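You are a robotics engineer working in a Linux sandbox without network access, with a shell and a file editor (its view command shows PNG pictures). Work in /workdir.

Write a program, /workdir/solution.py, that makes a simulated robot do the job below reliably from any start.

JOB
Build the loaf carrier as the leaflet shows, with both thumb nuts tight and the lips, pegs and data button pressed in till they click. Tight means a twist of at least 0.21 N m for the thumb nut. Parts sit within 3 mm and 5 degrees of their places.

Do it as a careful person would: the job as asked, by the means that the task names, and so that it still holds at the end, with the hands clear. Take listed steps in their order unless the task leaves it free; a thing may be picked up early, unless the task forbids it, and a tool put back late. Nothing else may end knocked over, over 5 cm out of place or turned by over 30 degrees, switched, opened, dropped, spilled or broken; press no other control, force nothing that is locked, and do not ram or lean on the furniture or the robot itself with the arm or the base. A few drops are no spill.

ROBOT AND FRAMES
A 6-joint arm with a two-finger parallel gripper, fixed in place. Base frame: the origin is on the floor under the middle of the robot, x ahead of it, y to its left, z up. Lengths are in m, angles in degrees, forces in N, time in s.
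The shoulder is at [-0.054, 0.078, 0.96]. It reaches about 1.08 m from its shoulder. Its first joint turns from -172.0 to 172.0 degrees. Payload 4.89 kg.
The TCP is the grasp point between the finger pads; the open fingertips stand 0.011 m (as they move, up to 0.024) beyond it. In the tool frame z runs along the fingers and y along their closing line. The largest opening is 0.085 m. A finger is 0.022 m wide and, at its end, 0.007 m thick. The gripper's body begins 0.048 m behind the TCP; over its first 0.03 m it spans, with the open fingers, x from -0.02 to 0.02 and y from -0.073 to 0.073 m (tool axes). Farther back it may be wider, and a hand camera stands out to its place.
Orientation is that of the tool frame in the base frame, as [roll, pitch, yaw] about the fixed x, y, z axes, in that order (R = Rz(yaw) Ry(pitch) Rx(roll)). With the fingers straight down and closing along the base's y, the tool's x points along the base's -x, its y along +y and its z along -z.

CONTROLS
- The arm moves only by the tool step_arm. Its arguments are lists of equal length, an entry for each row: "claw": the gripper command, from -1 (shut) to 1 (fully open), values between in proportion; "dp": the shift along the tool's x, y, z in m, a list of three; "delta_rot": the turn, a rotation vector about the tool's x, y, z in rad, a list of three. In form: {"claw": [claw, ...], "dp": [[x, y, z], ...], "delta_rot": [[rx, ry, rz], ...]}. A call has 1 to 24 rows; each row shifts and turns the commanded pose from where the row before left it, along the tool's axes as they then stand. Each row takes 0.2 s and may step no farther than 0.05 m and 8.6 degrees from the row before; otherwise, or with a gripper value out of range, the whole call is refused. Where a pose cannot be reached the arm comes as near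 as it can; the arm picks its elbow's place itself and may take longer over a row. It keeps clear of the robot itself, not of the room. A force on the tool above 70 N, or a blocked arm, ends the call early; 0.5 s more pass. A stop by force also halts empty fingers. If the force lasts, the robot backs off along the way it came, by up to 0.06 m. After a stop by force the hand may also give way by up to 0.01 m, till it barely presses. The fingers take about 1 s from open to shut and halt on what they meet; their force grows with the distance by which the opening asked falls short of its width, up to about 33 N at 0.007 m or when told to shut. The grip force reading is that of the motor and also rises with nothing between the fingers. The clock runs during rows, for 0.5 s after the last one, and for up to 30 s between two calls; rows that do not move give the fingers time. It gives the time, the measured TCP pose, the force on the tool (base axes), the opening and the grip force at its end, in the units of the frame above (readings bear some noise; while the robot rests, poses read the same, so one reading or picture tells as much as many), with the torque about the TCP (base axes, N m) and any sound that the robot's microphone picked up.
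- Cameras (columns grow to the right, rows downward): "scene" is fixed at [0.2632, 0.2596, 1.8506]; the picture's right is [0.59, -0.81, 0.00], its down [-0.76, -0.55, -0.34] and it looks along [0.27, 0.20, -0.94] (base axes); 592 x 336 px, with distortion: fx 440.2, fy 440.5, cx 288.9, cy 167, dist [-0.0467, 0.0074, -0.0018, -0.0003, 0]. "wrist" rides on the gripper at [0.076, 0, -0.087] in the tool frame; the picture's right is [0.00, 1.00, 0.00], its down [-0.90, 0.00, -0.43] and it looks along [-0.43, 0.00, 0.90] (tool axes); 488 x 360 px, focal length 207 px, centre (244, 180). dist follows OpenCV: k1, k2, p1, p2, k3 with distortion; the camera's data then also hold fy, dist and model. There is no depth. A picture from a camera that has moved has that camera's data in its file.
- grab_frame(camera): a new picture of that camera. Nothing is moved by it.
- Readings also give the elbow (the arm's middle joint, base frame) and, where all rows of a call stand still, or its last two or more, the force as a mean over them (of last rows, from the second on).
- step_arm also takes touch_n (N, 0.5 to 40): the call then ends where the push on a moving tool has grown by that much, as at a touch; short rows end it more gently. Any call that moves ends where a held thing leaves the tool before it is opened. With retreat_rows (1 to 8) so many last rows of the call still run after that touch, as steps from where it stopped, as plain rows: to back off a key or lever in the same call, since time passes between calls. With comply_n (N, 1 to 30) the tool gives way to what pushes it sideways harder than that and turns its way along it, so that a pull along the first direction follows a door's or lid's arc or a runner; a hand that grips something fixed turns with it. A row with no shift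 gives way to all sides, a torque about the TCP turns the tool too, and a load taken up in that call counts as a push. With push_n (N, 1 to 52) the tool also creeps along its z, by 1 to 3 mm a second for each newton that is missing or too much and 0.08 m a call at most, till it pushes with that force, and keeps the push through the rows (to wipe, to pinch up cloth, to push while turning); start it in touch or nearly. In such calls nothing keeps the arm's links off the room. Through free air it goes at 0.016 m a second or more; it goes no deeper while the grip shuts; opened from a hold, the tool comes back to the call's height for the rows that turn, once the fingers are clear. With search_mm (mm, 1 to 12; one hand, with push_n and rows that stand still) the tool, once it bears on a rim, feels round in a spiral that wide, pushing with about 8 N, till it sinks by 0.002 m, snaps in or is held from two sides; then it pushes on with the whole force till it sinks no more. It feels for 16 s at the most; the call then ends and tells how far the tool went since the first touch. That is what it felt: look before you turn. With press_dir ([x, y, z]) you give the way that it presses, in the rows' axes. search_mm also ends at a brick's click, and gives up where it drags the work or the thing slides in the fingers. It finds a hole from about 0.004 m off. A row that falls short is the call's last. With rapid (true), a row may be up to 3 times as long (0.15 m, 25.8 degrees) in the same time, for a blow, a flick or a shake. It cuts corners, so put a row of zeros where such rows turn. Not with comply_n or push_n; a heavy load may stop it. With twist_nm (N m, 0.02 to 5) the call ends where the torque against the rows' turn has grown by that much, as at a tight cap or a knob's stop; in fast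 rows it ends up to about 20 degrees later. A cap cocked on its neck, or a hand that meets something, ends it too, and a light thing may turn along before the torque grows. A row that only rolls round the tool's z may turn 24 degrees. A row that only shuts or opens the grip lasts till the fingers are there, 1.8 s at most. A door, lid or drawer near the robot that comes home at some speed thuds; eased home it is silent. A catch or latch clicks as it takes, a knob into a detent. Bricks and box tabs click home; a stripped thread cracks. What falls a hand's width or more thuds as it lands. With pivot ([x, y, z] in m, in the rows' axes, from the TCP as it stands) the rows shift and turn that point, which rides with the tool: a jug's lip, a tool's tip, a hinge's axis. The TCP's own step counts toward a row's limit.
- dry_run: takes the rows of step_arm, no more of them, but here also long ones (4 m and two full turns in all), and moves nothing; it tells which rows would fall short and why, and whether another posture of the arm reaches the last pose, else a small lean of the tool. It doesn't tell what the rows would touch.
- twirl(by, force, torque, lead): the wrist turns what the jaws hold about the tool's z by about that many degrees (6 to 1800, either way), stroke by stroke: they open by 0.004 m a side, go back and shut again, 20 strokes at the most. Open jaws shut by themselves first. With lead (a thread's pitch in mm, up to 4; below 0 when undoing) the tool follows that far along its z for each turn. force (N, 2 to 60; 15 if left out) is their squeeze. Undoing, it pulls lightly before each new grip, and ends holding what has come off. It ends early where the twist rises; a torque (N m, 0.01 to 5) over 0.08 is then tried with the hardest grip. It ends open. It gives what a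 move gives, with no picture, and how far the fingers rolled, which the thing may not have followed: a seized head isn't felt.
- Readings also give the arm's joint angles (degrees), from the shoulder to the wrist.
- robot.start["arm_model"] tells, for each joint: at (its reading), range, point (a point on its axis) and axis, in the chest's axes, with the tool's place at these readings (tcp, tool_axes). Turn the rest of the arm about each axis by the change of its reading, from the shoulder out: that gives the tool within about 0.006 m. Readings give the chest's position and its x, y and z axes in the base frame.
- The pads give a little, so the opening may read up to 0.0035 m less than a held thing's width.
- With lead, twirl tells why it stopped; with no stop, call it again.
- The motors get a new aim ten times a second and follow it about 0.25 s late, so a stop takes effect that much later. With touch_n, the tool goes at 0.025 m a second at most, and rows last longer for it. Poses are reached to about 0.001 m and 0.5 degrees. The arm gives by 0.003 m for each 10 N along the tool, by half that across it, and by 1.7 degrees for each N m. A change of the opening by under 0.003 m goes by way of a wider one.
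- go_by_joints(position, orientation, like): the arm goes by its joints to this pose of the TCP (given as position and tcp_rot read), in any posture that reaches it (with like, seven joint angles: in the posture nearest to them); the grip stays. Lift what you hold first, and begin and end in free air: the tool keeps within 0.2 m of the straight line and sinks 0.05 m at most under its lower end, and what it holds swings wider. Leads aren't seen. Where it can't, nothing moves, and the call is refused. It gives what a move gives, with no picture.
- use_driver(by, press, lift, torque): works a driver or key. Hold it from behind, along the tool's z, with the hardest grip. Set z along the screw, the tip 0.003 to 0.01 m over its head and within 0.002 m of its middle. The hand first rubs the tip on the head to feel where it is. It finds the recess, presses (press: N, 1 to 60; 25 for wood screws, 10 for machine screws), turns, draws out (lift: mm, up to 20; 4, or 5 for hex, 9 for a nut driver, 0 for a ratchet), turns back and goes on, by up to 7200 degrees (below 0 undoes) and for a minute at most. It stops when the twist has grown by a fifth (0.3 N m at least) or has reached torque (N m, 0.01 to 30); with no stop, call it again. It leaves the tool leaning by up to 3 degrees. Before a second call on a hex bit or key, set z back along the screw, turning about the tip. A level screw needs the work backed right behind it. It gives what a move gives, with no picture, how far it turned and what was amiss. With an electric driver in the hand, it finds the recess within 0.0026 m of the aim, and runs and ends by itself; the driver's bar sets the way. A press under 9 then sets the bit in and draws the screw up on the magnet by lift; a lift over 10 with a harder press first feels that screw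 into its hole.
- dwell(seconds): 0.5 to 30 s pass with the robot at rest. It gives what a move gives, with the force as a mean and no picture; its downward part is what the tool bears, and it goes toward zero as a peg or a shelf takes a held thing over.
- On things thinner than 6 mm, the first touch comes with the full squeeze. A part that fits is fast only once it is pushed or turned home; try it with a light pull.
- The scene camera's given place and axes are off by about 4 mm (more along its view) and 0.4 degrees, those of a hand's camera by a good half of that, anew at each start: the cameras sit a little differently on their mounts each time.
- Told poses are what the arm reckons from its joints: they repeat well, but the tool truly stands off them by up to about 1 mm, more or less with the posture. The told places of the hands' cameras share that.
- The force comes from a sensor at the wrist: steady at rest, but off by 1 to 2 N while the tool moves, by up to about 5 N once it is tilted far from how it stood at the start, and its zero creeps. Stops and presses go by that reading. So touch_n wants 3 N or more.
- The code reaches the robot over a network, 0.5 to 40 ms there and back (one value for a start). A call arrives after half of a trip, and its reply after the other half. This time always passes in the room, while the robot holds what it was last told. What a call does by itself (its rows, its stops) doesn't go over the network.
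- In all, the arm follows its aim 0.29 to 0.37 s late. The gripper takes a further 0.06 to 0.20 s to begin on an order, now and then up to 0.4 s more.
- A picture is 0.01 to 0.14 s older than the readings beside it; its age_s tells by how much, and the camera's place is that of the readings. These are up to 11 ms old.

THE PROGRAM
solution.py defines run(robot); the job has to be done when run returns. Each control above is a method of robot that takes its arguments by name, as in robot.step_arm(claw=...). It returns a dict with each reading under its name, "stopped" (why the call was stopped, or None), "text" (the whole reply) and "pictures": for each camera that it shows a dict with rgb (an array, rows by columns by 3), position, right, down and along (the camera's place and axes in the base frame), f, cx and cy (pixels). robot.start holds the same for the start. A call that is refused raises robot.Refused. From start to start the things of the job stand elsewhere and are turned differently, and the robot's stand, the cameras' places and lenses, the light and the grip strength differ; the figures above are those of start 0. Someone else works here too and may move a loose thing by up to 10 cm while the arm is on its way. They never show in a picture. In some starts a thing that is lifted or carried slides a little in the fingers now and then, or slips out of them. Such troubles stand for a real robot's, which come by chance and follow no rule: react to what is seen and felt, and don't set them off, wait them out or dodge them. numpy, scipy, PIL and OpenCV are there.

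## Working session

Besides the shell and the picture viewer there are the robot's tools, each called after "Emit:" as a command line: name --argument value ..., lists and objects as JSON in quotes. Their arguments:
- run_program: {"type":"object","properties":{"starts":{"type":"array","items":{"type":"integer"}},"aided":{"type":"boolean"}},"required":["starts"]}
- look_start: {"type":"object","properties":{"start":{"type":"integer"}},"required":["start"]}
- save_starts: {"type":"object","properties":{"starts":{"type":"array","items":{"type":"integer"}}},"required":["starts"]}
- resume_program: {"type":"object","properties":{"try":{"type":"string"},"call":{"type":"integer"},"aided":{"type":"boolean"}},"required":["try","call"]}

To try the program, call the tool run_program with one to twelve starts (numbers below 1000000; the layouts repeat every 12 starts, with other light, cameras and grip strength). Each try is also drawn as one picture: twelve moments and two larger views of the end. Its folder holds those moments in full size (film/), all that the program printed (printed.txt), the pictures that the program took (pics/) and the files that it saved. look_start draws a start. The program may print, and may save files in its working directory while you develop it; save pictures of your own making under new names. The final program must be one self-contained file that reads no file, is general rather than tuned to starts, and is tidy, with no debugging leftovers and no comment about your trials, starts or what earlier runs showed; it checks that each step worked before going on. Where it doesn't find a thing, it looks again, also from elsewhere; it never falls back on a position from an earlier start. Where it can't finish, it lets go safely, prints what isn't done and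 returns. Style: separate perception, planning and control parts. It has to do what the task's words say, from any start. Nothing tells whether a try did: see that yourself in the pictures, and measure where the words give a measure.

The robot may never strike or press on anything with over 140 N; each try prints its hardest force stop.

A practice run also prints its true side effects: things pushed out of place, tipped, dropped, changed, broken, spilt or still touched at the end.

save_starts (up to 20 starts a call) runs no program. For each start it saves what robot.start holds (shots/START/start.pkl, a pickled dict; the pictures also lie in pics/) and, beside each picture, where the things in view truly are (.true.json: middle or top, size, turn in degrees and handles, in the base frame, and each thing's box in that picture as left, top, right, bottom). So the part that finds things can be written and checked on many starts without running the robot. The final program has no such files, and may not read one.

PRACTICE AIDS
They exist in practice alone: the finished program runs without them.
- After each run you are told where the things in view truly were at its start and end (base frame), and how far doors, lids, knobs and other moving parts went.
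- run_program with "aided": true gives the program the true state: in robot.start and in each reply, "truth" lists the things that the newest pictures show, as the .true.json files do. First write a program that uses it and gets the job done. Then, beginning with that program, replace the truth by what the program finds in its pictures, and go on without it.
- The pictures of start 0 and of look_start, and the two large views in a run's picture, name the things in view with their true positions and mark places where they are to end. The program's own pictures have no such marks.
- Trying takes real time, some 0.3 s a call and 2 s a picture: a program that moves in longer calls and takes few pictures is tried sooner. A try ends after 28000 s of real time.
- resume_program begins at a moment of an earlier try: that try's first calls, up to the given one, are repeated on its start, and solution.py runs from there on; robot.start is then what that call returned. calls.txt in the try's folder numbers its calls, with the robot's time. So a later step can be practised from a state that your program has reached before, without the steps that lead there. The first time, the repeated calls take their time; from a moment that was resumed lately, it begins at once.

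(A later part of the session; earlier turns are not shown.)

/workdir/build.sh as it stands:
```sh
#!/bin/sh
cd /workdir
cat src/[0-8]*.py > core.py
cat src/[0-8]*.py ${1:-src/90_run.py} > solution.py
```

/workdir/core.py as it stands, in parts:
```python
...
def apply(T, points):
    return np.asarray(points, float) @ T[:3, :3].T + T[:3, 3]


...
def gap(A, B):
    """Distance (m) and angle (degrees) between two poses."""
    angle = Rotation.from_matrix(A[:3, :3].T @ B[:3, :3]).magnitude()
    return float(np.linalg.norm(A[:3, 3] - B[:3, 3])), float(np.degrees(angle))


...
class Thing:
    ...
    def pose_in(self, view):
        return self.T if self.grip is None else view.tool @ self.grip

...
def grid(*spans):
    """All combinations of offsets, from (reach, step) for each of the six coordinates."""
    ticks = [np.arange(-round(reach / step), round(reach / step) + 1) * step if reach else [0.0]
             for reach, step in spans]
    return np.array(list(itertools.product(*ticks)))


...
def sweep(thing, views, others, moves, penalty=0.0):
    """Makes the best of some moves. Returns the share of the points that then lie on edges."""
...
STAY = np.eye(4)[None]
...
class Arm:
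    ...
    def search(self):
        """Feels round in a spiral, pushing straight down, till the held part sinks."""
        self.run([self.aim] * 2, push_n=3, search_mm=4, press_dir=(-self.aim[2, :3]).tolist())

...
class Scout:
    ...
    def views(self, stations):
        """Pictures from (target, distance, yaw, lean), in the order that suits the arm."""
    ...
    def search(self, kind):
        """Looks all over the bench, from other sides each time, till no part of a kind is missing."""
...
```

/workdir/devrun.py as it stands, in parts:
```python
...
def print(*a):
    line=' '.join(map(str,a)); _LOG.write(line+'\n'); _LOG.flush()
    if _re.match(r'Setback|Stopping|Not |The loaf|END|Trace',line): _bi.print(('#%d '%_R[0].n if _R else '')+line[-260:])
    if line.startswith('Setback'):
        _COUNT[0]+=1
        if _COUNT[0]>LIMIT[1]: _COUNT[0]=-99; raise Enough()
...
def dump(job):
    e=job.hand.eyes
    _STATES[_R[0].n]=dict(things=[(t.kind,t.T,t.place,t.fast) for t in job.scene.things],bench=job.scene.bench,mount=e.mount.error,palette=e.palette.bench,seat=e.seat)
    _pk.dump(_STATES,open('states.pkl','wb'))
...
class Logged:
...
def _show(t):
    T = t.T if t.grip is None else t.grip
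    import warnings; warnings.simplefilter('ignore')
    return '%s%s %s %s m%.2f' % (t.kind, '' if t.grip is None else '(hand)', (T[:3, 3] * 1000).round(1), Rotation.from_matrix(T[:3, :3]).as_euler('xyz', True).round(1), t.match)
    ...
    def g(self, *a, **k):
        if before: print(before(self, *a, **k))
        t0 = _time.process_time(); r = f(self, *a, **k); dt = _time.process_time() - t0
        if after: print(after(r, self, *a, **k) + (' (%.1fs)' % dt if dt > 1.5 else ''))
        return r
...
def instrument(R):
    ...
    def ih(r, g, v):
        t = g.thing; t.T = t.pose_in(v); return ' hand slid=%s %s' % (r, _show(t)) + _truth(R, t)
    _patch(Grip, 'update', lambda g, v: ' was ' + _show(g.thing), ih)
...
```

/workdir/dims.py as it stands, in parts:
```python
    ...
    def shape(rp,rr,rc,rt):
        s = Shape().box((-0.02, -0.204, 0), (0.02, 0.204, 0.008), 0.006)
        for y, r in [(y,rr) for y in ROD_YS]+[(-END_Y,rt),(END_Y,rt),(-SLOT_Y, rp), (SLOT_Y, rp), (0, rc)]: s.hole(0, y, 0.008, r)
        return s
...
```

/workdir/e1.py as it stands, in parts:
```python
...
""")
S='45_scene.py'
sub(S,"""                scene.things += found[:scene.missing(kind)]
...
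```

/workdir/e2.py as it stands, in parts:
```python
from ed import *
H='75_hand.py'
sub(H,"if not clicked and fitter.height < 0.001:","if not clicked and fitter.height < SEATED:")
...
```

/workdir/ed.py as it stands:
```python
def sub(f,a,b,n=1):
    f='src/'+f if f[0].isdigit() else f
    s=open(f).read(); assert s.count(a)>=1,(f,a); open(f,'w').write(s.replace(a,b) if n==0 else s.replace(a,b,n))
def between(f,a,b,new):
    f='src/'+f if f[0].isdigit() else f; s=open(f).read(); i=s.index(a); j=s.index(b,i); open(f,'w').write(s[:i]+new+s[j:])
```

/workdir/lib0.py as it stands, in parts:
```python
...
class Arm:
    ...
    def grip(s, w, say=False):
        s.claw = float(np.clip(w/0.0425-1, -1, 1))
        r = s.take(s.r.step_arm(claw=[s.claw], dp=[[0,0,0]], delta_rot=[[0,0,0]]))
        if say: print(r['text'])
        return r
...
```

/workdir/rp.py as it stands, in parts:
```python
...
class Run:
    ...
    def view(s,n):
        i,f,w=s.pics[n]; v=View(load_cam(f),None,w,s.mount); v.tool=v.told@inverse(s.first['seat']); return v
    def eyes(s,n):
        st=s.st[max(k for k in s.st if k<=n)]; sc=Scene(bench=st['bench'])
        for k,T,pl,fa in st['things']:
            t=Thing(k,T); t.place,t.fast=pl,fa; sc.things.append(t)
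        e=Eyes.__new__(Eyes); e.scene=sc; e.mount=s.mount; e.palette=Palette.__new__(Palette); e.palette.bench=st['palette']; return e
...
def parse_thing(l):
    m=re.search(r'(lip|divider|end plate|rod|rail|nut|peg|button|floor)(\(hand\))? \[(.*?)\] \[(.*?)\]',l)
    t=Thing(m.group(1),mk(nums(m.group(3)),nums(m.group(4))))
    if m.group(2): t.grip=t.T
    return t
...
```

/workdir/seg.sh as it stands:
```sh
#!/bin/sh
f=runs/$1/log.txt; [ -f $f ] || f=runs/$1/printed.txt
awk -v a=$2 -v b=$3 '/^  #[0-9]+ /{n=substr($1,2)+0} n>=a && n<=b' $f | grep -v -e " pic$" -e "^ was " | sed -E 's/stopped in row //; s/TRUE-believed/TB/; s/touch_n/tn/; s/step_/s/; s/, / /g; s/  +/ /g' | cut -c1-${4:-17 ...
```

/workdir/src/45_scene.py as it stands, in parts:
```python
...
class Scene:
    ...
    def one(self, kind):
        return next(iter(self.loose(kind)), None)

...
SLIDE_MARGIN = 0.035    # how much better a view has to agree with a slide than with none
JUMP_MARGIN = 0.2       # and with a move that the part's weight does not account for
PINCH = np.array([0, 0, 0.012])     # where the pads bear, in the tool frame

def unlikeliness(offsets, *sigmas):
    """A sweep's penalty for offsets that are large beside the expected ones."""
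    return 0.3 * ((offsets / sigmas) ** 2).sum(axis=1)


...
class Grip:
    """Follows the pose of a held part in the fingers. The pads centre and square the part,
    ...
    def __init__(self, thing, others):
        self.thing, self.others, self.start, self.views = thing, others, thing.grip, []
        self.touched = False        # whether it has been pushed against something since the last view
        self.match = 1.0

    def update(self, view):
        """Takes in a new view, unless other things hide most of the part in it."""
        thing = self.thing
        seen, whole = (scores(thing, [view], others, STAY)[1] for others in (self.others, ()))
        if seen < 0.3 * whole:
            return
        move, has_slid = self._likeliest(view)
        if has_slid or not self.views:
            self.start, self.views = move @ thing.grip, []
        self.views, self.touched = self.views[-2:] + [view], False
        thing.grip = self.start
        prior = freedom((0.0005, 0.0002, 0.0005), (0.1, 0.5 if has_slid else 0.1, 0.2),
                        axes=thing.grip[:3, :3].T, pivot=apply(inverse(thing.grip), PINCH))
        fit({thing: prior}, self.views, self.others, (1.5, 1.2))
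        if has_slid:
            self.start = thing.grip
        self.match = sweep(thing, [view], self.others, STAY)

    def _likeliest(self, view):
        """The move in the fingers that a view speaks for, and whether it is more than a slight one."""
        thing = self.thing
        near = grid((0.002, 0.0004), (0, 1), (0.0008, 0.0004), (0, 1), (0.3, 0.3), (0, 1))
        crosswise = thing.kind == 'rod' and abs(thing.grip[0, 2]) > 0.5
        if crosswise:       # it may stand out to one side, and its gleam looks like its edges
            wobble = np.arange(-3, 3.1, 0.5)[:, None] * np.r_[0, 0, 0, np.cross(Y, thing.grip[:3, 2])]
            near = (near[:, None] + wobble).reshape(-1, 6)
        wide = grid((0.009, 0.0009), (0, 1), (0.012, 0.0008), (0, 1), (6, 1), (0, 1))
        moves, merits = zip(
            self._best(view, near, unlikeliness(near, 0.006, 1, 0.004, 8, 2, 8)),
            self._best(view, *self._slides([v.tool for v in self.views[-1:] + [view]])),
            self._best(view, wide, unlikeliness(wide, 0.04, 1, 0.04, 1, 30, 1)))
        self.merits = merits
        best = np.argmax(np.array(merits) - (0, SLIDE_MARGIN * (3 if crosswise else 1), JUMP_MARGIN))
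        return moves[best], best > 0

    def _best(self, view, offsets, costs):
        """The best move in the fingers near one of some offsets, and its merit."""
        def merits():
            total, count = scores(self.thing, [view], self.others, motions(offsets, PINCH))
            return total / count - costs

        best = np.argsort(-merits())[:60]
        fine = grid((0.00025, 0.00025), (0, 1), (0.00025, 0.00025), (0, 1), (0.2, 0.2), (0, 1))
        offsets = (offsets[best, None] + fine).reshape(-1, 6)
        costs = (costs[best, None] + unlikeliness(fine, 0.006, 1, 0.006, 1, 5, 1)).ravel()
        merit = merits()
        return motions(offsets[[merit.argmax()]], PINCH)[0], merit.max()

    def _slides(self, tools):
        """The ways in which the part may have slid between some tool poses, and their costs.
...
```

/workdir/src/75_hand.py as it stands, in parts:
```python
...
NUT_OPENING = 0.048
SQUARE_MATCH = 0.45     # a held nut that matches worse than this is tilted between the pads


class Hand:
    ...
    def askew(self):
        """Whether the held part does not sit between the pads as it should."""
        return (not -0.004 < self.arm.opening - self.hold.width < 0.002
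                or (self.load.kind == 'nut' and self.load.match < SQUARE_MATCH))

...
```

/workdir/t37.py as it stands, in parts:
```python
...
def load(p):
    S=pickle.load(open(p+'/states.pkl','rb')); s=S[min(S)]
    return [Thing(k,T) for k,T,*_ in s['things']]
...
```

```bash
cd /workdir; python - <<'EOF'
import pickle,numpy as np
rows=sum((pickle.load(open(f'/tmp/rows{i}.pkl','rb')) for i in (0,1)),[])
lead=lambda r: r[6][2]-max(r[6][0],r[6][1])
print('wide lead')
for r in sorted(rows,key=lambda r:-lead(r))[:28]: print(r[0],r[1],r[2],r[3],'old %.2f new %.2f'%(r[4],r[5]),r[6],'diff %.1f %.1f'%r[7:9])
print('differs')
for r in rows:
    if r[7]>1.0 or r[8]>1.0: print(r[0],r[1],r[2],r[3],'old %.2f new %.2f'%(r[4],r[5]),r[6],'diff %.1f %.1f'%r[7:9])
print('low'); 
for r in sorted(rows,key=lambda r:r[5])[:14]: print(r[0],r[1],r[2],r[3],'old %.2f new %.2f'%(r[4],r[5]),r[6],'diff %.1f %.1f'%r[7:9])
EOF
```

```text
wide lead
033_start234 337 rail True old 0.74 new 0.73 [0.38 0.51 0.8 ] diff 0.0 0.0
030_start141 710 rod False old 0.46 new 0.46 [0.46 0.46 0.65] diff 0.1 0.0
030_start141 701 rod True old 0.30 new 0.38 [0.41 0.38 0.59] diff 27.7 23.9
032_start225 475 peg True old 0.63 new 0.40 [0.4  0.4  0.57] diff 2.9 14.0
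033_start230 346 rod True old 0.47 new 0.53 [0.35 0.45 0.61] diff 30.1 28.4
030_start141 705 rod True old 0.33 new 0.42 [0.45 0.43 0.61] diff 23.4 21.6
031_start212 189 end plate True old 0.85 new 0.71 [0.39 0.48 0.63] diff 1.3 1.6
032_start219 129 divider False old 0.59 new 0.59 [0.62 0.62 0.77] diff 0.1 0.0
030_start141 835 rail True old 0.86 new 0.83 [0.53 0.67 0.8 ] diff 0.5 0.3
032_start227 137 divider False old 0.61 new 0.61 [0.61 0.62 0.75] diff 0.1 0.0
031_start210 239 end plate True old 0.78 new 0.72 [0.45 0.68 0.79] diff 2.9 1.9
030_start141 660 rod True old 0.33 new 0.35 [0.33 0.39 0.49] diff 17.8 9.2
031_start210 254 end plate False old 0.60 new 0.60 [0.61 0.64 0.71] diff 0.1 0.0
032_start224 224 end plate True old 0.76 new 0.75 [0.48 0.67 0.74] diff 0.4 0.0
032_start226 117 divider False old 0.61 new 0.60 [0.69 0.71 0.77] diff 0.2 0.1
033_start237 200 rod False old 0.43 new 0.44 [0.47 0.47 0.53] diff 0.0 0.0
030_start140 332 rod False old 0.43 new 0.43 [0.45 0.45 0.51] diff 0.1 0.0
031_start215 207 rod False old 0.51 new 0.51 [0.53 0.52 0.59] diff 0.1 0.0
031_start211 240 rod False old 0.57 new 0.57 [0.6  0.6  0.65] diff 0.1 0.0
032_start225 271 rod False old 0.47 new 0.46 [0.48 0.49 0.54] diff 0.8 0.0
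032_start227 248 rod False old 0.46 new 0.46 [0.5  0.51 0.56] diff 0.1 0.0
032_start222 280 rod False old 0.42 new 0.42 [0.42 0.43 0.48] diff 0.3 0.3
033_start232 242 rod False old 0.54 new 0.54 [0.54 0.54 0.59] diff 0.0 0.0
033_start236 326 rod False old 0.50 new 0.50 [0.52 0.52 0.57] diff 0.5 0.0
033_start238 151 end plate False old 0.66 new 0.66 [0.65 0.66 0.71] diff 0.4 0.3
030_start135 646 rail True old 0.85 new 0.85 [0.66 0.77 0.82] diff 0.1 0.0
032_start223 252 rod False old 0.46 new 0.45 [0.51 0.52 0.57] diff 0.1 0.0
032_start225 207 rod False old 0.54 new 0.52 [0.53 0.54 0.59] diff 0.3 0.0
differs
030_start132 129 lip True old 0.70 new 0.65 [0.64 0.71 0.7 ] diff 1.1 0.2
030_start132 550 rod True old 0.56 new 0.55 [0.48 0.57 0.61] diff 1.2 0.2
030_start132 552 rod True old 0.65 new 0.66 [0.6  0.66 0.68] diff 2.7 0.3
030_start132 589 rod True old 0.39 new 0.30 [0.31 0.34 0.35] diff 12.1 16.0
030_start132 725 rod True old 0.63 new 0.49 [0.6  0.63 0.65] diff 2.6 0.0
030_start132 739 rod False old 0.54 new 0.59 [0.61 0.56 0.56] diff 0.9 1.0
031_start206 329 rail True old 0.74 new 0.65 [0.7  0.74 0.74] diff 0.0 1.4
031_start208 392 rail True old 0.75 new 0.64 [0.71 0.74 0.75] diff 0.2 1.5
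031_start210 239 end plate True old 0.78 new 0.72 [0.45 0.68 0.79] diff 2.9 1.9
031_start212 189 end plate True old 0.85 new 0.71 [0.39 0.48 0.63] diff 1.3 1.6
031_start212 397 nut False old 0.77 new 0.79 [0.77 0.81 0.8 ] diff 2.7 0.8
033_start228 391 peg True old 0.69 new 0.69 [0.67 0.73 0.74] diff 1.5 0.1
033_start228 406 peg True old 0.56 new 1.00 [0 0 0] diff 5.6 1.4
033_start230 346 rod True old 0.47 new 0.53 [0.35 0.45 0.61] diff 30.1 28.4
033_start230 349 rod True old 0.23 new 0.31 [0.33 0.35 0.36] diff 29.0 21.4
033_start232 315 rail True old 0.82 new 0.71 [0.79 0.82 0.83] diff 0.1 1.4
033_start236 456 nut True old 0.73 new 0.73 [0.75 0.77 0.77] diff 5.5 2.1
030_start141 259 rod False old 0.34 new 0.59 [0.57 0.61 0.6 ] diff 2.8 0.2
030_start141 660 rod True old 0.33 new 0.35 [0.33 0.39 0.49] diff 17.8 9.2
030_start141 697 rod True old 0.52 new 0.71 [0.68 0.56 0.57] diff 21.7 9.5
030_start141 699 rod True old 0.36 new 0.43 [0.53 0.47 0.49] diff 14.1 11.2
030_start141 701 rod True old 0.30 new 0.38 [0.41 0.38 0.59] diff 27.7 23.9
030_start141 703 rod True old 0.36 new 0.29 [0.38 0.35 0.36] diff 27.1 25.0
030_start141 705 rod True old 0.33 new 0.42 [0.45 0.43 0.61] diff 23.4 21.6
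030_start141 708 rod True old 0.43 new 0.35 [0.38 0.38 0.39] diff 23.9 20.9
030_start141 731 rod True old 0.44 new 0.62 [0.6 0.5 0.5] diff 37.7 18.7
030_start141 733 rod True old 0.38 new 0.27 [0.33 0.34 0.37] diff 3.5 8.5
030_start141 735 rod True old 0.44 new 0.35 [0.37 0.4  0.44] diff 11.5 4.2
031_start205 335 rod True old 0.57 new 0.51 [0.55 0.56 0.58] diff 1.9 2.2
031_start207 209 button True old 0.74 new 0.69 [0.72 0.74 0.74] diff 3.8 1.3
031_start207 279 end plate False old 0.61 new 0.65 [0.6  0.64 0.65] diff 2.0 1.2
031_start211 405 nut True old 0.65 new 0.66 [0.61 0.66 0.66] diff 2.6 0.4
032_start223 268 rod True old 0.56 new 0.56 [0.39 0.56 0.54] diff 1.2 0.1
032_start225 475 peg True old 0.63 new 0.40 [0.4  0.4  0.57] diff 2.9 14.0
033_start233 274 rod True old 0.68 new 0.59 [0.41 0.6  0.58] diff 4.3 5.2
033_start235 264 rod False old 0.59 new 0.59 [0.61 0.61 0.64] diff 1.1 0.0
033_start239 190 rod True old 0.57 new 0.55 [0.44 0.54 0.51] diff 1.4 0.4
033_start239 192 rod True old 0.52 new 0.47 [0.51 0.52 0.57] diff 4.9 0.2
low
032_start224 427 nut False old 0.06 new 0.05 [0.72 0.73 0.76] diff 0.4 0.0
033_start228 408 peg False old 0.12 new 0.12 [0.69 0.71 0.73] diff 0.1 0.0
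033_start230 351 rod False old 0.26 new 0.26 [0.3  0.38 0.39] diff 0.1 0.0
030_start141 733 rod True old 0.38 new 0.27 [0.33 0.34 0.37] diff 3.5 8.5
031_start210 442 nut False old 0.28 new 0.28 [0.32 0.32 0.35] diff 0.1 0.0
030_start141 703 rod True old 0.36 new 0.29 [0.38 0.35 0.36] diff 27.1 25.0
030_start132 589 rod True old 0.39 new 0.30 [0.31 0.34 0.35] diff 12.1 16.0
031_start207 302 rod False old 0.31 new 0.31 [0.51 0.53 0.55] diff 0.1 0.0
033_start230 349 rod True old 0.23 new 0.31 [0.33 0.35 0.36] diff 29.0 21.4
032_start218 246 rod False old 0.34 new 0.32 [0.45 0.47 0.5 ] diff 0.1 0.0
030_start141 708 rod True old 0.43 new 0.35 [0.38 0.38 0.39] diff 23.9 20.9
030_start141 660 rod True old 0.33 new 0.35 [0.33 0.39 0.49] diff 17.8 9.2
030_start141 735 rod True old 0.44 new 0.35 [0.37 0.4  0.44] diff 11.5 4.2
032_start219 429 peg False old 0.36 new 0.35 [0.73 0.74 0.74] diff 0.1 0.0
```

```bash
cd /workdir; python - <<'EOF'
import pickle,numpy as np
rows=sum((pickle.load(open(f'/tmp/rows{i}.pkl','rb')) for i in (0,1)),[])
rows=[r for r in rows if max(r[6])>0]
d=lambda r: r[6][0]-r[5]
print('near-final',np.percentile([d(r) for r in rows if not r[3]],[50,90,95,99]).round(2))
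for r in sorted(rows,key=lambda r:-d(r))[:22]: print(r[0],r[1],r[2],r[3],'old %.2f new %.2f'%(r[4],r[5]),r[6],'diff %.1f %.1f'%r[7:9])
print('low merit')
for r in sorted(rows,key=lambda r:max(r[6][:2]))[:20]: print(r[0],r[1],r[2],r[3],'old %.2f new %.2f'%(r[4],r[5]),r[6],'diff %.1f %.1f'%r[7:9])
EOF
./seg.sh 032_start224 420 436 200; ./seg.sh 032_start219 424 436 200
```

```text
near-final [0.   0.04 0.05 0.09]
032_start224 427 nut False old 0.06 new 0.05 [0.72 0.73 0.76] diff 0.4 0.0
033_start228 408 peg False old 0.12 new 0.12 [0.69 0.71 0.73] diff 0.1 0.0
032_start216 402 peg False old 0.73 new 0.36 [0.76 0.77 0.78] diff 0.8 0.0
032_start219 429 peg False old 0.36 new 0.35 [0.73 0.74 0.74] diff 0.1 0.0
032_start218 78 lip False old 0.54 new 0.55 [0.86 0.89 0.89] diff 0.1 0.0
033_start228 44 lip False old 0.58 new 0.57 [0.85 0.88 0.88] diff 0.1 0.0
032_start219 250 rod False old 0.38 new 0.37 [0.61 0.64 0.64] diff 0.1 0.1
031_start207 302 rod False old 0.31 new 0.31 [0.51 0.53 0.55] diff 0.1 0.0
030_start134 102 lip False old 0.68 new 0.68 [0.87 0.89 0.89] diff 0.0 0.0
032_start224 53 lip False old 0.64 new 0.64 [0.81 0.82 0.82] diff 0.0 0.1
031_start207 290 end plate False old 0.58 new 0.58 [0.71 0.73 0.73] diff 0.2 0.1
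032_start218 246 rod False old 0.34 new 0.32 [0.45 0.47 0.5 ] diff 0.1 0.0
031_start210 136 lip False old 0.68 new 0.68 [0.81 0.82 0.82] diff 0.1 0.0
032_start218 44 lip False old 0.81 new 0.76 [0.87 0.86 0.88] diff 0.2 0.1
030_start132 725 rod True old 0.63 new 0.49 [0.6  0.63 0.65] diff 2.6 0.0
030_start132 757 rod False old 0.41 new 0.43 [0.54 0.56 0.57] diff 0.1 0.0
030_start132 741 rod False old 0.63 new 0.60 [0.7  0.56 0.56] diff 0.2 0.0
033_start234 248 rod False old 0.51 new 0.51 [0.61 0.61 0.61] diff 0.1 0.0
030_start141 699 rod True old 0.36 new 0.43 [0.53 0.47 0.49] diff 14.1 11.2
031_start208 166 end plate False old 0.62 new 0.65 [0.74 0.76 0.76] diff 0.1 0.1
032_start226 117 divider False old 0.61 new 0.60 [0.69 0.71 0.77] diff 0.2 0.1
033_start228 227 rod False old 0.49 new 0.49 [0.58 0.58 0.59] diff 0.4 0.0
low merit
031_start210 442 nut False old 0.28 new 0.28 [0.32 0.32 0.35] diff 0.1 0.0
030_start132 589 rod True old 0.39 new 0.30 [0.31 0.34 0.35] diff 12.1 16.0
030_start141 733 rod True old 0.38 new 0.27 [0.33 0.34 0.37] diff 3.5 8.5
033_start230 349 rod True old 0.23 new 0.31 [0.33 0.35 0.36] diff 29.0 21.4
031_start210 440 nut True old 0.39 new 0.39 [0.28 0.36 0.38] diff 0.1 0.2
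033_start230 351 rod False old 0.26 new 0.26 [0.3  0.38 0.39] diff 0.1 0.0
030_start141 703 rod True old 0.36 new 0.29 [0.38 0.35 0.36] diff 27.1 25.0
030_start141 708 rod True old 0.43 new 0.35 [0.38 0.38 0.39] diff 23.9 20.9
030_start141 660 rod True old 0.33 new 0.35 [0.33 0.39 0.49] diff 17.8 9.2
030_start141 735 rod True old 0.44 new 0.35 [0.37 0.4  0.44] diff 11.5 4.2
032_start225 475 peg True old 0.63 new 0.40 [0.4  0.4  0.57] diff 2.9 14.0
031_start214 286 rail True old 0.45 new 0.45 [0.33 0.41 0.43] diff 0.1 0.1
030_start141 701 rod True old 0.30 new 0.38 [0.41 0.38 0.59] diff 27.7 23.9
031_start206 237 rod False old 0.38 new 0.40 [0.42 0.42 0.46] diff 0.0 0.0
032_start225 274 rod False old 0.38 new 0.37 [0.41 0.42 0.46] diff 0.1 0.0
032_start227 227 rod False old 0.40 new 0.40 [0.42 0.42 0.43] diff 0.0 0.0
030_start140 396 rod False old 0.40 new 0.40 [0.43 0.43 0.43] diff 0.1 0.0
032_start222 248 rod False old 0.39 new 0.39 [0.43 0.43 0.47] diff 0.1 0.0
032_start222 280 rod False old 0.42 new 0.42 [0.42 0.43 0.48] diff 0.3 0.3
030_start141 737 rod False old 0.43 new 0.43 [0.43 0.43 0.46] diff 0.1 0.1
 track nut [795.5 56.3 740. ] [0. 0. 0.] m0.76 TB [-346.5 -47.3 -0.5] yaw -74.0 tilt 180
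 #421 t761 s2 [796.7 56.6 804.1] [179.8 0.0 -179.8] F[-0.3 0.3 0.8] T[-0.01 -0.05 -0.01] w48.4 
 #422 t763 s7 tn=8 [796.9 56.4 770.5] [179.8 0.0 -179.8] F[-0.8 1.3 1.1] T[-0.15 -0.12 -0.03] w48.4 
 #423 t764 s1 [796.9 56.4 770.5] [179.8 0.0 -179.8] F[-1.0 1.4 1.1] T[-0.19 -0.16 -0.03] w31.3 
 #424 t766 s6 [796.5 56.4 787.9] [179.8 0.0 -179.8] F[-0.9 0.8 -0.2] T[-0.09 -0.12 -0.03] w31.3 
 hand slid=False nut(hand) [ 0.8 -0. 31.6] [180. -0. 180.] m0.75 TB [-346.8 -47.3 -16.7] yaw -74.0 tilt 180
 #426 t770 s15 [683. 283.6 949.1] [179.9 0.2 -172.9] F[-1.0 1.1 0.2] T[-0.17 -0.13 -0.02] w30.7 
 hand slid=False nut(hand) [ 0.8 -0. 31.6] [-180. -0. 180.] m0.06 TB [-233.1 -274.1 -178.2] yaw -74.0 tilt 180
Setback: the nut is held askew.
 #428 t771 s3 [683. 283.6 949.2] [179.9 0.2 -172.9] F[-1.1 1.1 0.3] T[-0.16 -0.15 -0.01] w30.7 
 #429 t774 s4 [682.7 283.3 977.3] [179.9 0.2 -172.9] F[-1.0 1.2 -0.4] T[-0.17 -0.13 -0.03] w30.7 
 #430 t777 s12 [777.1 117. 830.8] [-180.0 0.2 -170.7] F[-1.2 0.8 0.3] T[-0.11 -0.18 -0.03] w30.7 
 #431 t781 s23 tn=4 [777.1 117. 767.2] [-180.0 0.2 -170.7] F[-0.5 0.4 0.9] T[-0.07 -0.1 -0.03] w30.7 18: touch 
 #432 t782 s1 [777. 117. 767.2] [-180.0 0.2 -170.7] F[-1.1 0.7 0.5] T[-0.09 -0.15 -0.03] w38.7 
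 #433 t784 s6 [776.8 116.9 812.4] [-180.0 0.2 -170.7] F[-1.5 1.4 -0.1] T[-0.19 -0.22 -0.04] w38.7 
Setback: the nut has been put down unsteadily.
== t784 #433 REVIEW [776. 117. 745.]
 #434 t788 s14 [781.9 51.1 950.5] [-179.8 -6.0 94.3] F[-1.3 1.2 0.5] T[-0.18 -0.18 -0.04] w85.3 
 #436 t791 s13 [762.1 129.6 851.7] [179.9 41.7 139.2] F[-1.5 -1.2 -1.4] T[-0.01 -0.3 0.13] w85.3 
 #424 t1054 s7 tn=8 [835.8 107.7 774.6] [-180.0 -0.3 -179.9] F[0.2 -0.2 0.1] T[0.02 0.03 0.0] w36.0 
 #425 t1056 s1 [835.7 107.8 774.7] [-179.7 0.2 -179.9] F[0.2 -0.2 0.2] T[0.03 0.0 0.01] w19.4 
 #426 t1058 s6 [836. 107.6 792.2] [-179.7 0.2 -179.9] F[0.8 -0.1 -0.9] T[-0.01 0.11 -0.01] w19.4 
 hand slid=False peg(hand) [-0.1 0. 27.8] [180. -0.2 180. ] m0.73 TRUE none
 #428 t1062 s15 [757.2 295.6 935.1] [-179.9 0.1 -162.4] F[0.6 -0.3 0.0] T[0.02 0.09 -0.01] w19.4 
 hand slid=False peg(hand) [ 0. 0.1 27.7] [180. -0.2 180. ] m0.36 TRUE none
 floor 0.78 floor [708.9 357. 756.8] [ 0. -0. 2.7] m0.00 TB [-0.9 -1. -0.3] yaw -87.0 tilt 0
 #430 t1064 s4 tn=7 [757.1 295.6 919.9] [-179.9 0.1 -162.4] F[0.1 0.3 0.0] T[-0.03 0.02 0.01] w19.4 
 #431 t1065 s2 [757. 295.6 919.8] [-179.9 0.1 -162.4] F[0.5 0.4 -0.3] T[-0.07 0.08 0.0] w19.4 
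 #432 t1066 s2 [758. 294.9 919.7] [-179.9 0.1 -162.4] F[-0.1 0.0 -0.2] T[-0.01 -0.01 -0.02] w19.4 
 lined [-0.2 0.2 0.8] 0.17
 #433 t1067 s9 tn=7 [758. 295.8 914.5] [180.0 0.1 -162.4] F[0.3 0.1 -1.2] T[0.07 0.03 0.01] w19.4 6: touch 
 left 6.0
 #434 t1070 s8 tn=20 [758.1 295.5 909.4] [-179.9 0.4 -162.4] F[-3.8 -1.3 19.0] T[0.06 0.09 -0.02] w19.1 heard=snap
 left 0.9
 #435 t1072 s1 [758. 295.5 909.4] [180.0 0.5 -162.4] F[0.3 -0.5 0.3] T[0.05 0.05 0.01] w27.4 
 #436 t1074 s6 [757.7 295.5 944.1] [180.0 0.5 -162.4] F[0.7 0.0 -0.6] T[-0.04 0.07 -0.01] w27.4 
```

```bash
cd /workdir; python - <<'EOF'
from ed import *
between('45_scene.py','    def _likeliest(self, view):','    def _best(self, view','''    def _likeliest(self, view):
        """The move in the fingers that a view speaks for, and whether it is more than a slight one."""
        thing = self.thing
        x, z = (0.0004, 0.0004) if self.views else (0.002, 0.0008)
        near = grid((x, 0.0004), (0, 1), (z, 0.0004), (0, 1), (0.3, 0.3), (0, 1))
        crosswise = thing.kind == 'rod' and abs(thing.grip[0, 2]) > 0.5
        if crosswise:       # it may stand out to one side, and its gleam looks like its edges
            wobble = np.arange(-3, 3.1, 0.5)[:, None] * np.r_[0, 0, 0, np.cross(Y, thing.grip[:3, 2])]
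            near = (near[:, None] + wobble).reshape(-1, 6)
        wide = grid((0.009, 0.0009), (0, 1), (0.012, 0.0008), (0, 1), (6, 1), (0, 1))
        stay, merit = self._best(view, near, unlikeliness(near, 0.006, 1, 0.004, 8, 2, 8))
        slide, rival = self._best(view, *self._slides([v.tool for v in self.views[-1:] + [view]]))
        jump, outsider = self._best(view, wide, unlikeliness(wide, 0.04, 1, 0.04, 1, 30, 1))
        self.merits = merit, rival, outsider
        if outsider > JUMP_RATIO * max(merit, rival):
            return jump, True
        return (slide, True) if rival > merit + SLIDE_MARGIN * (3 if crosswise else 1) else (stay, False)

''')
sub('45_scene.py',"""JUMP_MARGIN = 0.2       # and with a move that the part's weight does not account for
""","""JUMP_RATIO = 1.3        # how many times better with a move that no slide accounts for
""")
EOF
./build.sh devrun.py
cat > t59.py <<'EOF'
# chained replay of in-hand views (from the logged first pose of each carry)
from rp import *
rows=[]; part=int(sys.argv[1])
for d in sorted(glob.glob('runs/03[1-3]*'))[part::2]+[f'runs/030_start{(132,141)[part]}']:
    name=os.path.basename(d); R=Run(name); g=None; last=0
    for n,(i,f,w) in R.pics.items():
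        ls=R.L[i+1:i+3]
        if len(ls)<2 or not ls[0].startswith(' was') or not ls[1].startswith(' hand'): continue
        a,b=parse_thing(ls[0]),parse_thing(ls[1]); slid='slid=True' in ls[1]; m=float(re.search(r' m(\d\.\d+)',ls[1]).group(1))
        v=R.view(n); th=R.eyes(n).scene.things
        others=[t for t in th if t.kind!=a.kind or t.place is not None]
        between_=R.L[last:i]; last=i
        first=g is None or any('CARRY' in l for l in between_)
        if first: g=Grip(a,others)
        else: g.touched=any(l.startswith(' left') or 'touch' in l for l in between_)
        g.merits=(0,0,0); g0=g.thing.grip; nv=len(g.views); tch=g.touched
        g.update(v); a=g.thing
        mid=lambda G: apply(G,a.shape.middle)
        rows.append((name,n,a.kind,slid,m,g.match,np.round(g.merits,2),np.linalg.norm(mid(a.grip)-mid(b.grip))*1000,gap(a.grip,b.grip)[1],a.grip,first,(not first) and len(g.views)==1 and nv>0,((mid(a.grip)-mid(g0))*1000).round(1),tch))
pickle.dump(rows,open(f'/tmp/rows{part}.pkl','wb'))
EOF
export OMP_NUM_THREADS=1 OPENBLAS_NUM_THREADS=1; time (python t59.py 0 & python t59.py 1; wait)
python - <<'EOF'
import pickle,numpy as np
rows=sum((pickle.load(open(f'/tmp/rows{i}.pkl','rb')) for i in (0,1)),[])
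def show(r): print(r[0],r[1],r[2],'F'*r[10]+'T'*r[13],'oldslid'*r[3],'newslid'*r[11],'old %.2f new %.2f'%(r[4],r[5]),r[6],'diff %.1f %.1f'%r[7:9],r[12])
print(len(rows),'new slides')
for r in rows:
    if r[11] and not r[3]: show(r)
print('differs')
for r in rows:
    if (r[7]>1.0 or r[8]>1.0) and not (r[11] and not r[3]): show(r)
print('low'); 
for r in sorted(rows,key=lambda r:r[5])[:10]: show(r)
EOF
```

```text
1628 new slides
031_start212 397 nut   newslid old 0.77 new 0.80 [0.77 0.8  0.8 ] diff 3.3 1.1 [-1.8 -0.   2.3]
032_start216 402 peg   newslid old 0.73 new 0.77 [0.72 0.77 0.77] diff 0.4 0.2 [1.  0.  0.7]
032_start224 427 nut   newslid old 0.06 new 0.75 [0.49 0.74 0.76] diff 1.9 0.6 [-1.5 -0.  -1.1]
032_start226 117 divider   newslid old 0.61 new 0.70 [0.66 0.71 0.78] diff 1.2 0.7 [-0.4 -0.  -0.9]
031_start205 474 peg   newslid old 0.66 new 0.72 [0.67 0.71 0.71] diff 5.1 0.2 [-2.7 -0.   4. ]
031_start207 290 end plate T  newslid old 0.58 new 0.68 [0.68 0.73 0.73] diff 1.7 0.9 [ 0.1 -0.1  1.9]
032_start219 250 rod   newslid old 0.38 new 0.61 [0.55 0.64 0.64] diff 2.5 0.2 [-0.2  0.   2.5]
030_start141 259 rod   newslid old 0.34 new 0.61 [0.57 0.6  0.61] diff 2.8 0.2 [-1.7 -0.   2.3]
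differs
032_start218 78 lip    old 0.54 new 0.86 [0.86 0.89 0.89] diff 1.2 0.5 [0.8 0.1 1. ]
033_start228 406 peg F oldslid  old 0.56 new 1.00 [0 0 0] diff 5.6 1.4 [0. 0. 0.]
033_start228 408 peg    old 0.12 new 0.74 [0.69 0.73 0.74] diff 3.8 0.8 [ 0.8 -0.   3.2]
033_start230 346 rod F oldslid  old 0.47 new 0.62 [0.35 0.45 0.61] diff 28.4 30.1 [-1.4  0.2  9.4]
033_start230 349 rod  oldslid newslid old 0.23 new 0.37 [0.32 0.37 0.36] diff 51.3 49.1 [-13.9  -0.   14.5]
033_start230 351 rod    old 0.26 new 0.42 [0.42 0.42 0.42] diff 51.4 49.1 [-0.1 -0.  -0. ]
033_start236 456 nut  oldslid  old 0.73 new 0.73 [0.72 0.76 0.75] diff 5.8 2.1 [-0.1  0.   0.3]
030_start132 550 rod F oldslid  old 0.56 new 0.55 [0.48 0.57 0.61] diff 1.2 0.2 [-3.1  0.  20.7]
030_start132 552 rod  oldslid newslid old 0.65 new 0.66 [0.6  0.66 0.67] diff 3.1 0.4 [-3.4  0.2  0.7]
030_start132 589 rod F oldslid  old 0.39 new 0.30 [0.31 0.34 0.35] diff 12.1 16.0 [ 2.1 -0.  -0.2]
030_start132 725 rod  oldslid  old 0.63 new 0.49 [0.61 0.65 0.65] diff 2.6 0.1 [-0.1 -0.   0. ]
030_start132 739 rod F   old 0.54 new 0.59 [0.61 0.56 0.56] diff 0.9 1.0 [-0.4 -0.8  0.6]
031_start207 161 lip  oldslid newslid old 0.69 new 0.73 [0.69 0.73 0.73] diff 1.6 0.1 [-4.   0.1  5.1]
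031_start211 405 nut F oldslid  old 0.65 new 0.66 [0.61 0.66 0.66] diff 2.6 0.4 [-0.4 -0.   1.2]
032_start223 268 rod  oldslid newslid old 0.56 new 0.55 [0.34 0.55 0.52] diff 1.3 0.8 [ 0.3  0.  11.6]
032_start223 270 rod    old 0.58 new 0.56 [0.6  0.6  0.61] diff 1.2 0.8 [-0.1  0.   0.1]
033_start233 274 rod T oldslid newslid old 0.68 new 0.66 [0.41 0.66 0.58] diff 1.6 0.5 [ 3.6  0.1 16.1]
033_start233 276 rod    old 0.63 new 0.61 [0.62 0.63 0.63] diff 1.5 0.4 [-0.1  0.1  0.1]
033_start235 264 rod F   old 0.59 new 0.59 [0.61 0.61 0.64] diff 1.1 0.0 [-0.2 -0.   0.7]
030_start141 660 rod F oldslid  old 0.33 new 0.35 [0.33 0.39 0.49] diff 17.8 9.2 [ 2.3  0.3 -0.3]
030_start141 697 rod F oldslid  old 0.52 new 0.71 [0.68 0.56 0.57] diff 21.7 9.5 [-0.6 -0.9  1.3]
030_start141 699 rod  oldslid  old 0.36 new 0.68 [0.68 0.68 0.68] diff 16.5 1.9 [-0.1  0.2  0. ]
030_start141 701 rod  oldslid  old 0.30 new 0.65 [0.68 0.68 0.68] diff 36.6 22.2 [-0.   0.1  0. ]
030_start141 703 rod  oldslid  old 0.36 new 0.68 [0.68 0.68 0.68] diff 16.7 2.9 [-0.   0.1  0. ]
030_start141 705 rod  oldslid  old 0.33 new 0.67 [0.7  0.71 0.71] diff 32.4 18.8 [-0.  0.  0.]
030_start141 708 rod  oldslid  old 0.43 new 0.68 [0.68 0.69 0.68] diff 15.9 2.2 [-0.   0.   0.1]
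030_start141 710 rod    old 0.46 new 0.69 [0.71 0.71 0.71] diff 16.0 2.2 [-0.  0. -0.]
030_start141 731 rod F oldslid  old 0.44 new 0.62 [0.6 0.5 0.5] diff 37.7 18.7 [ 0.6 -1.7  1. ]
030_start141 733 rod  oldslid  old 0.38 new 0.66 [0.67 0.65 0.65] diff 34.9 10.3 [-0.1  0.2  0.1]
030_start141 735 rod  oldslid  old 0.44 new 0.67 [0.67 0.67 0.67] diff 33.8 6.1 [-0.2  0.1  0.2]
030_start141 737 rod    old 0.43 new 0.66 [0.68 0.69 0.7 ] diff 33.7 6.1 [-0.1  0.1  0.1]
low
031_start210 442 nut    old 0.28 new 0.28 [0.31 0.32 0.35] diff 0.0 0.2 [-0.  0.  0.]
031_start207 302 rod    old 0.31 new 0.30 [0.51 0.54 0.56] diff 0.1 0.0 [-0.  0.  0.]
030_start132 589 rod F oldslid  old 0.39 new 0.30 [0.31 0.34 0.35] diff 12.1 16.0 [ 2.1 -0.  -0.2]
032_start218 246 rod    old 0.34 new 0.34 [0.46 0.48 0.49] diff 0.0 0.0 [-0.1  0.   0.1]
032_start225 274 rod    old 0.38 new 0.34 [0.43 0.43 0.48] diff 0.8 0.0 [-0.1  0.1  0. ]
032_start219 429 peg    old 0.36 new 0.34 [0.74 0.74 0.74] diff 0.4 0.0 [ 0.1  0.  -0.1]
030_start141 660 rod F oldslid  old 0.33 new 0.35 [0.33 0.39 0.49] diff 17.8 9.2 [ 2.3  0.3 -0.3]
033_start230 349 rod  oldslid newslid old 0.23 new 0.37 [0.32 0.37 0.36] diff 51.3 49.1 [-13.9  -0.   14.5]
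032_start227 195 rod    old 0.38 new 0.37 [0.42 0.45 0.45] diff 0.2 0.0 [-0.1 -0.   0.1]
031_start206 237 rod    old 0.38 new 0.38 [0.43 0.43 0.46] diff 0.1 0.0 [-0.1 -0.   0. ]
real	6m49.643s
user	11m43.594s
sys	1m35.340s
```

```bash
cd /workdir; python - <<'EOF'
from ed import *
sub('45_scene.py',"""        self.match = 1.0

""","""        self.match = 1.0            # how well the last view agreed with the likeliest pose

""")
sub('45_scene.py',"        move, has_slid = self._likeliest(view)\n","        move, self.match, has_slid = self._likeliest(view)\n")
sub('45_scene.py',"""            self.start = thing.grip
        self.match = sweep(thing, [view], self.others, STAY)
""","""            self.start = thing.grip
""")
sub('45_scene.py','''"""The move in the fingers that a view speaks for, and whether it is more than a slight one."""''','''"""The move in the fingers that a view speaks for, its merit, and whether it is a slide."""''')
sub('45_scene.py',"""        self.merits = merit, rival, outsider
        if outsider > JUMP_RATIO * max(merit, rival):
            return jump, True
        return (slide, True) if rival > merit + SLIDE_MARGIN * (3 if crosswise else 1) else (stay, False)
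""","""        if outsider > JUMP_RATIO * max(merit, rival):
            return jump, outsider, True
        if rival > merit + SLIDE_MARGIN * (3 if crosswise else 1):
            return slide, rival, True
        return stay, merit, False
""")
sub('75_hand.py',"""SQUARE_MATCH = 0.45     # a held nut that matches worse than this is tilted between the pads
""","""HELD_MATCH = 0.33       # a held part that matches worse than this is not where it is believed to be
SQUARE_MATCH = 0.45     # a held nut that matches worse than this is tilted between the pads
""")
sub('75_hand.py',"""                or (self.load.kind == 'nut' and self.load.match < SQUARE_MATCH))""","""                or self.grip.match < (SQUARE_MATCH if self.load.kind == 'nut' else HELD_MATCH))""")
s=open('devrun.py').read()
s=s.replace("t = g.thing; t.T = t.pose_in(v); return ' hand slid=%s %s' % (r, _show(t))","t = g.thing; t.T = t.pose_in(v); return ' hand slid=%s %s' % (g.start is t.grip, _show(t)[:-4] + '%.2f' % g.match)")
open('devrun.py','w').write(s)
EOF
./build.sh devrun.py; awk 'length>110' src/*.py; time python fake.py 18 | tail -8; grep -c "slid=" log.txt; grep "slid=" log.txt | tail -3
```

```text
#457 The loaf carrier is built.
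42
 hand slid=True peg(hand) [ 0.   0.  27.3] [ 180.   -0. -180.] m1.00
 hand slid=True peg(hand) [ 0.  -0.  27.3] [-180.   -0. -180.] m1.00
 hand slid=True peg(hand) [ 0.  -0.  27.3] [-180.   -0. -180.] m1.00
real	0m24.435s
user	0m24.227s
sys	0m0.256s
```

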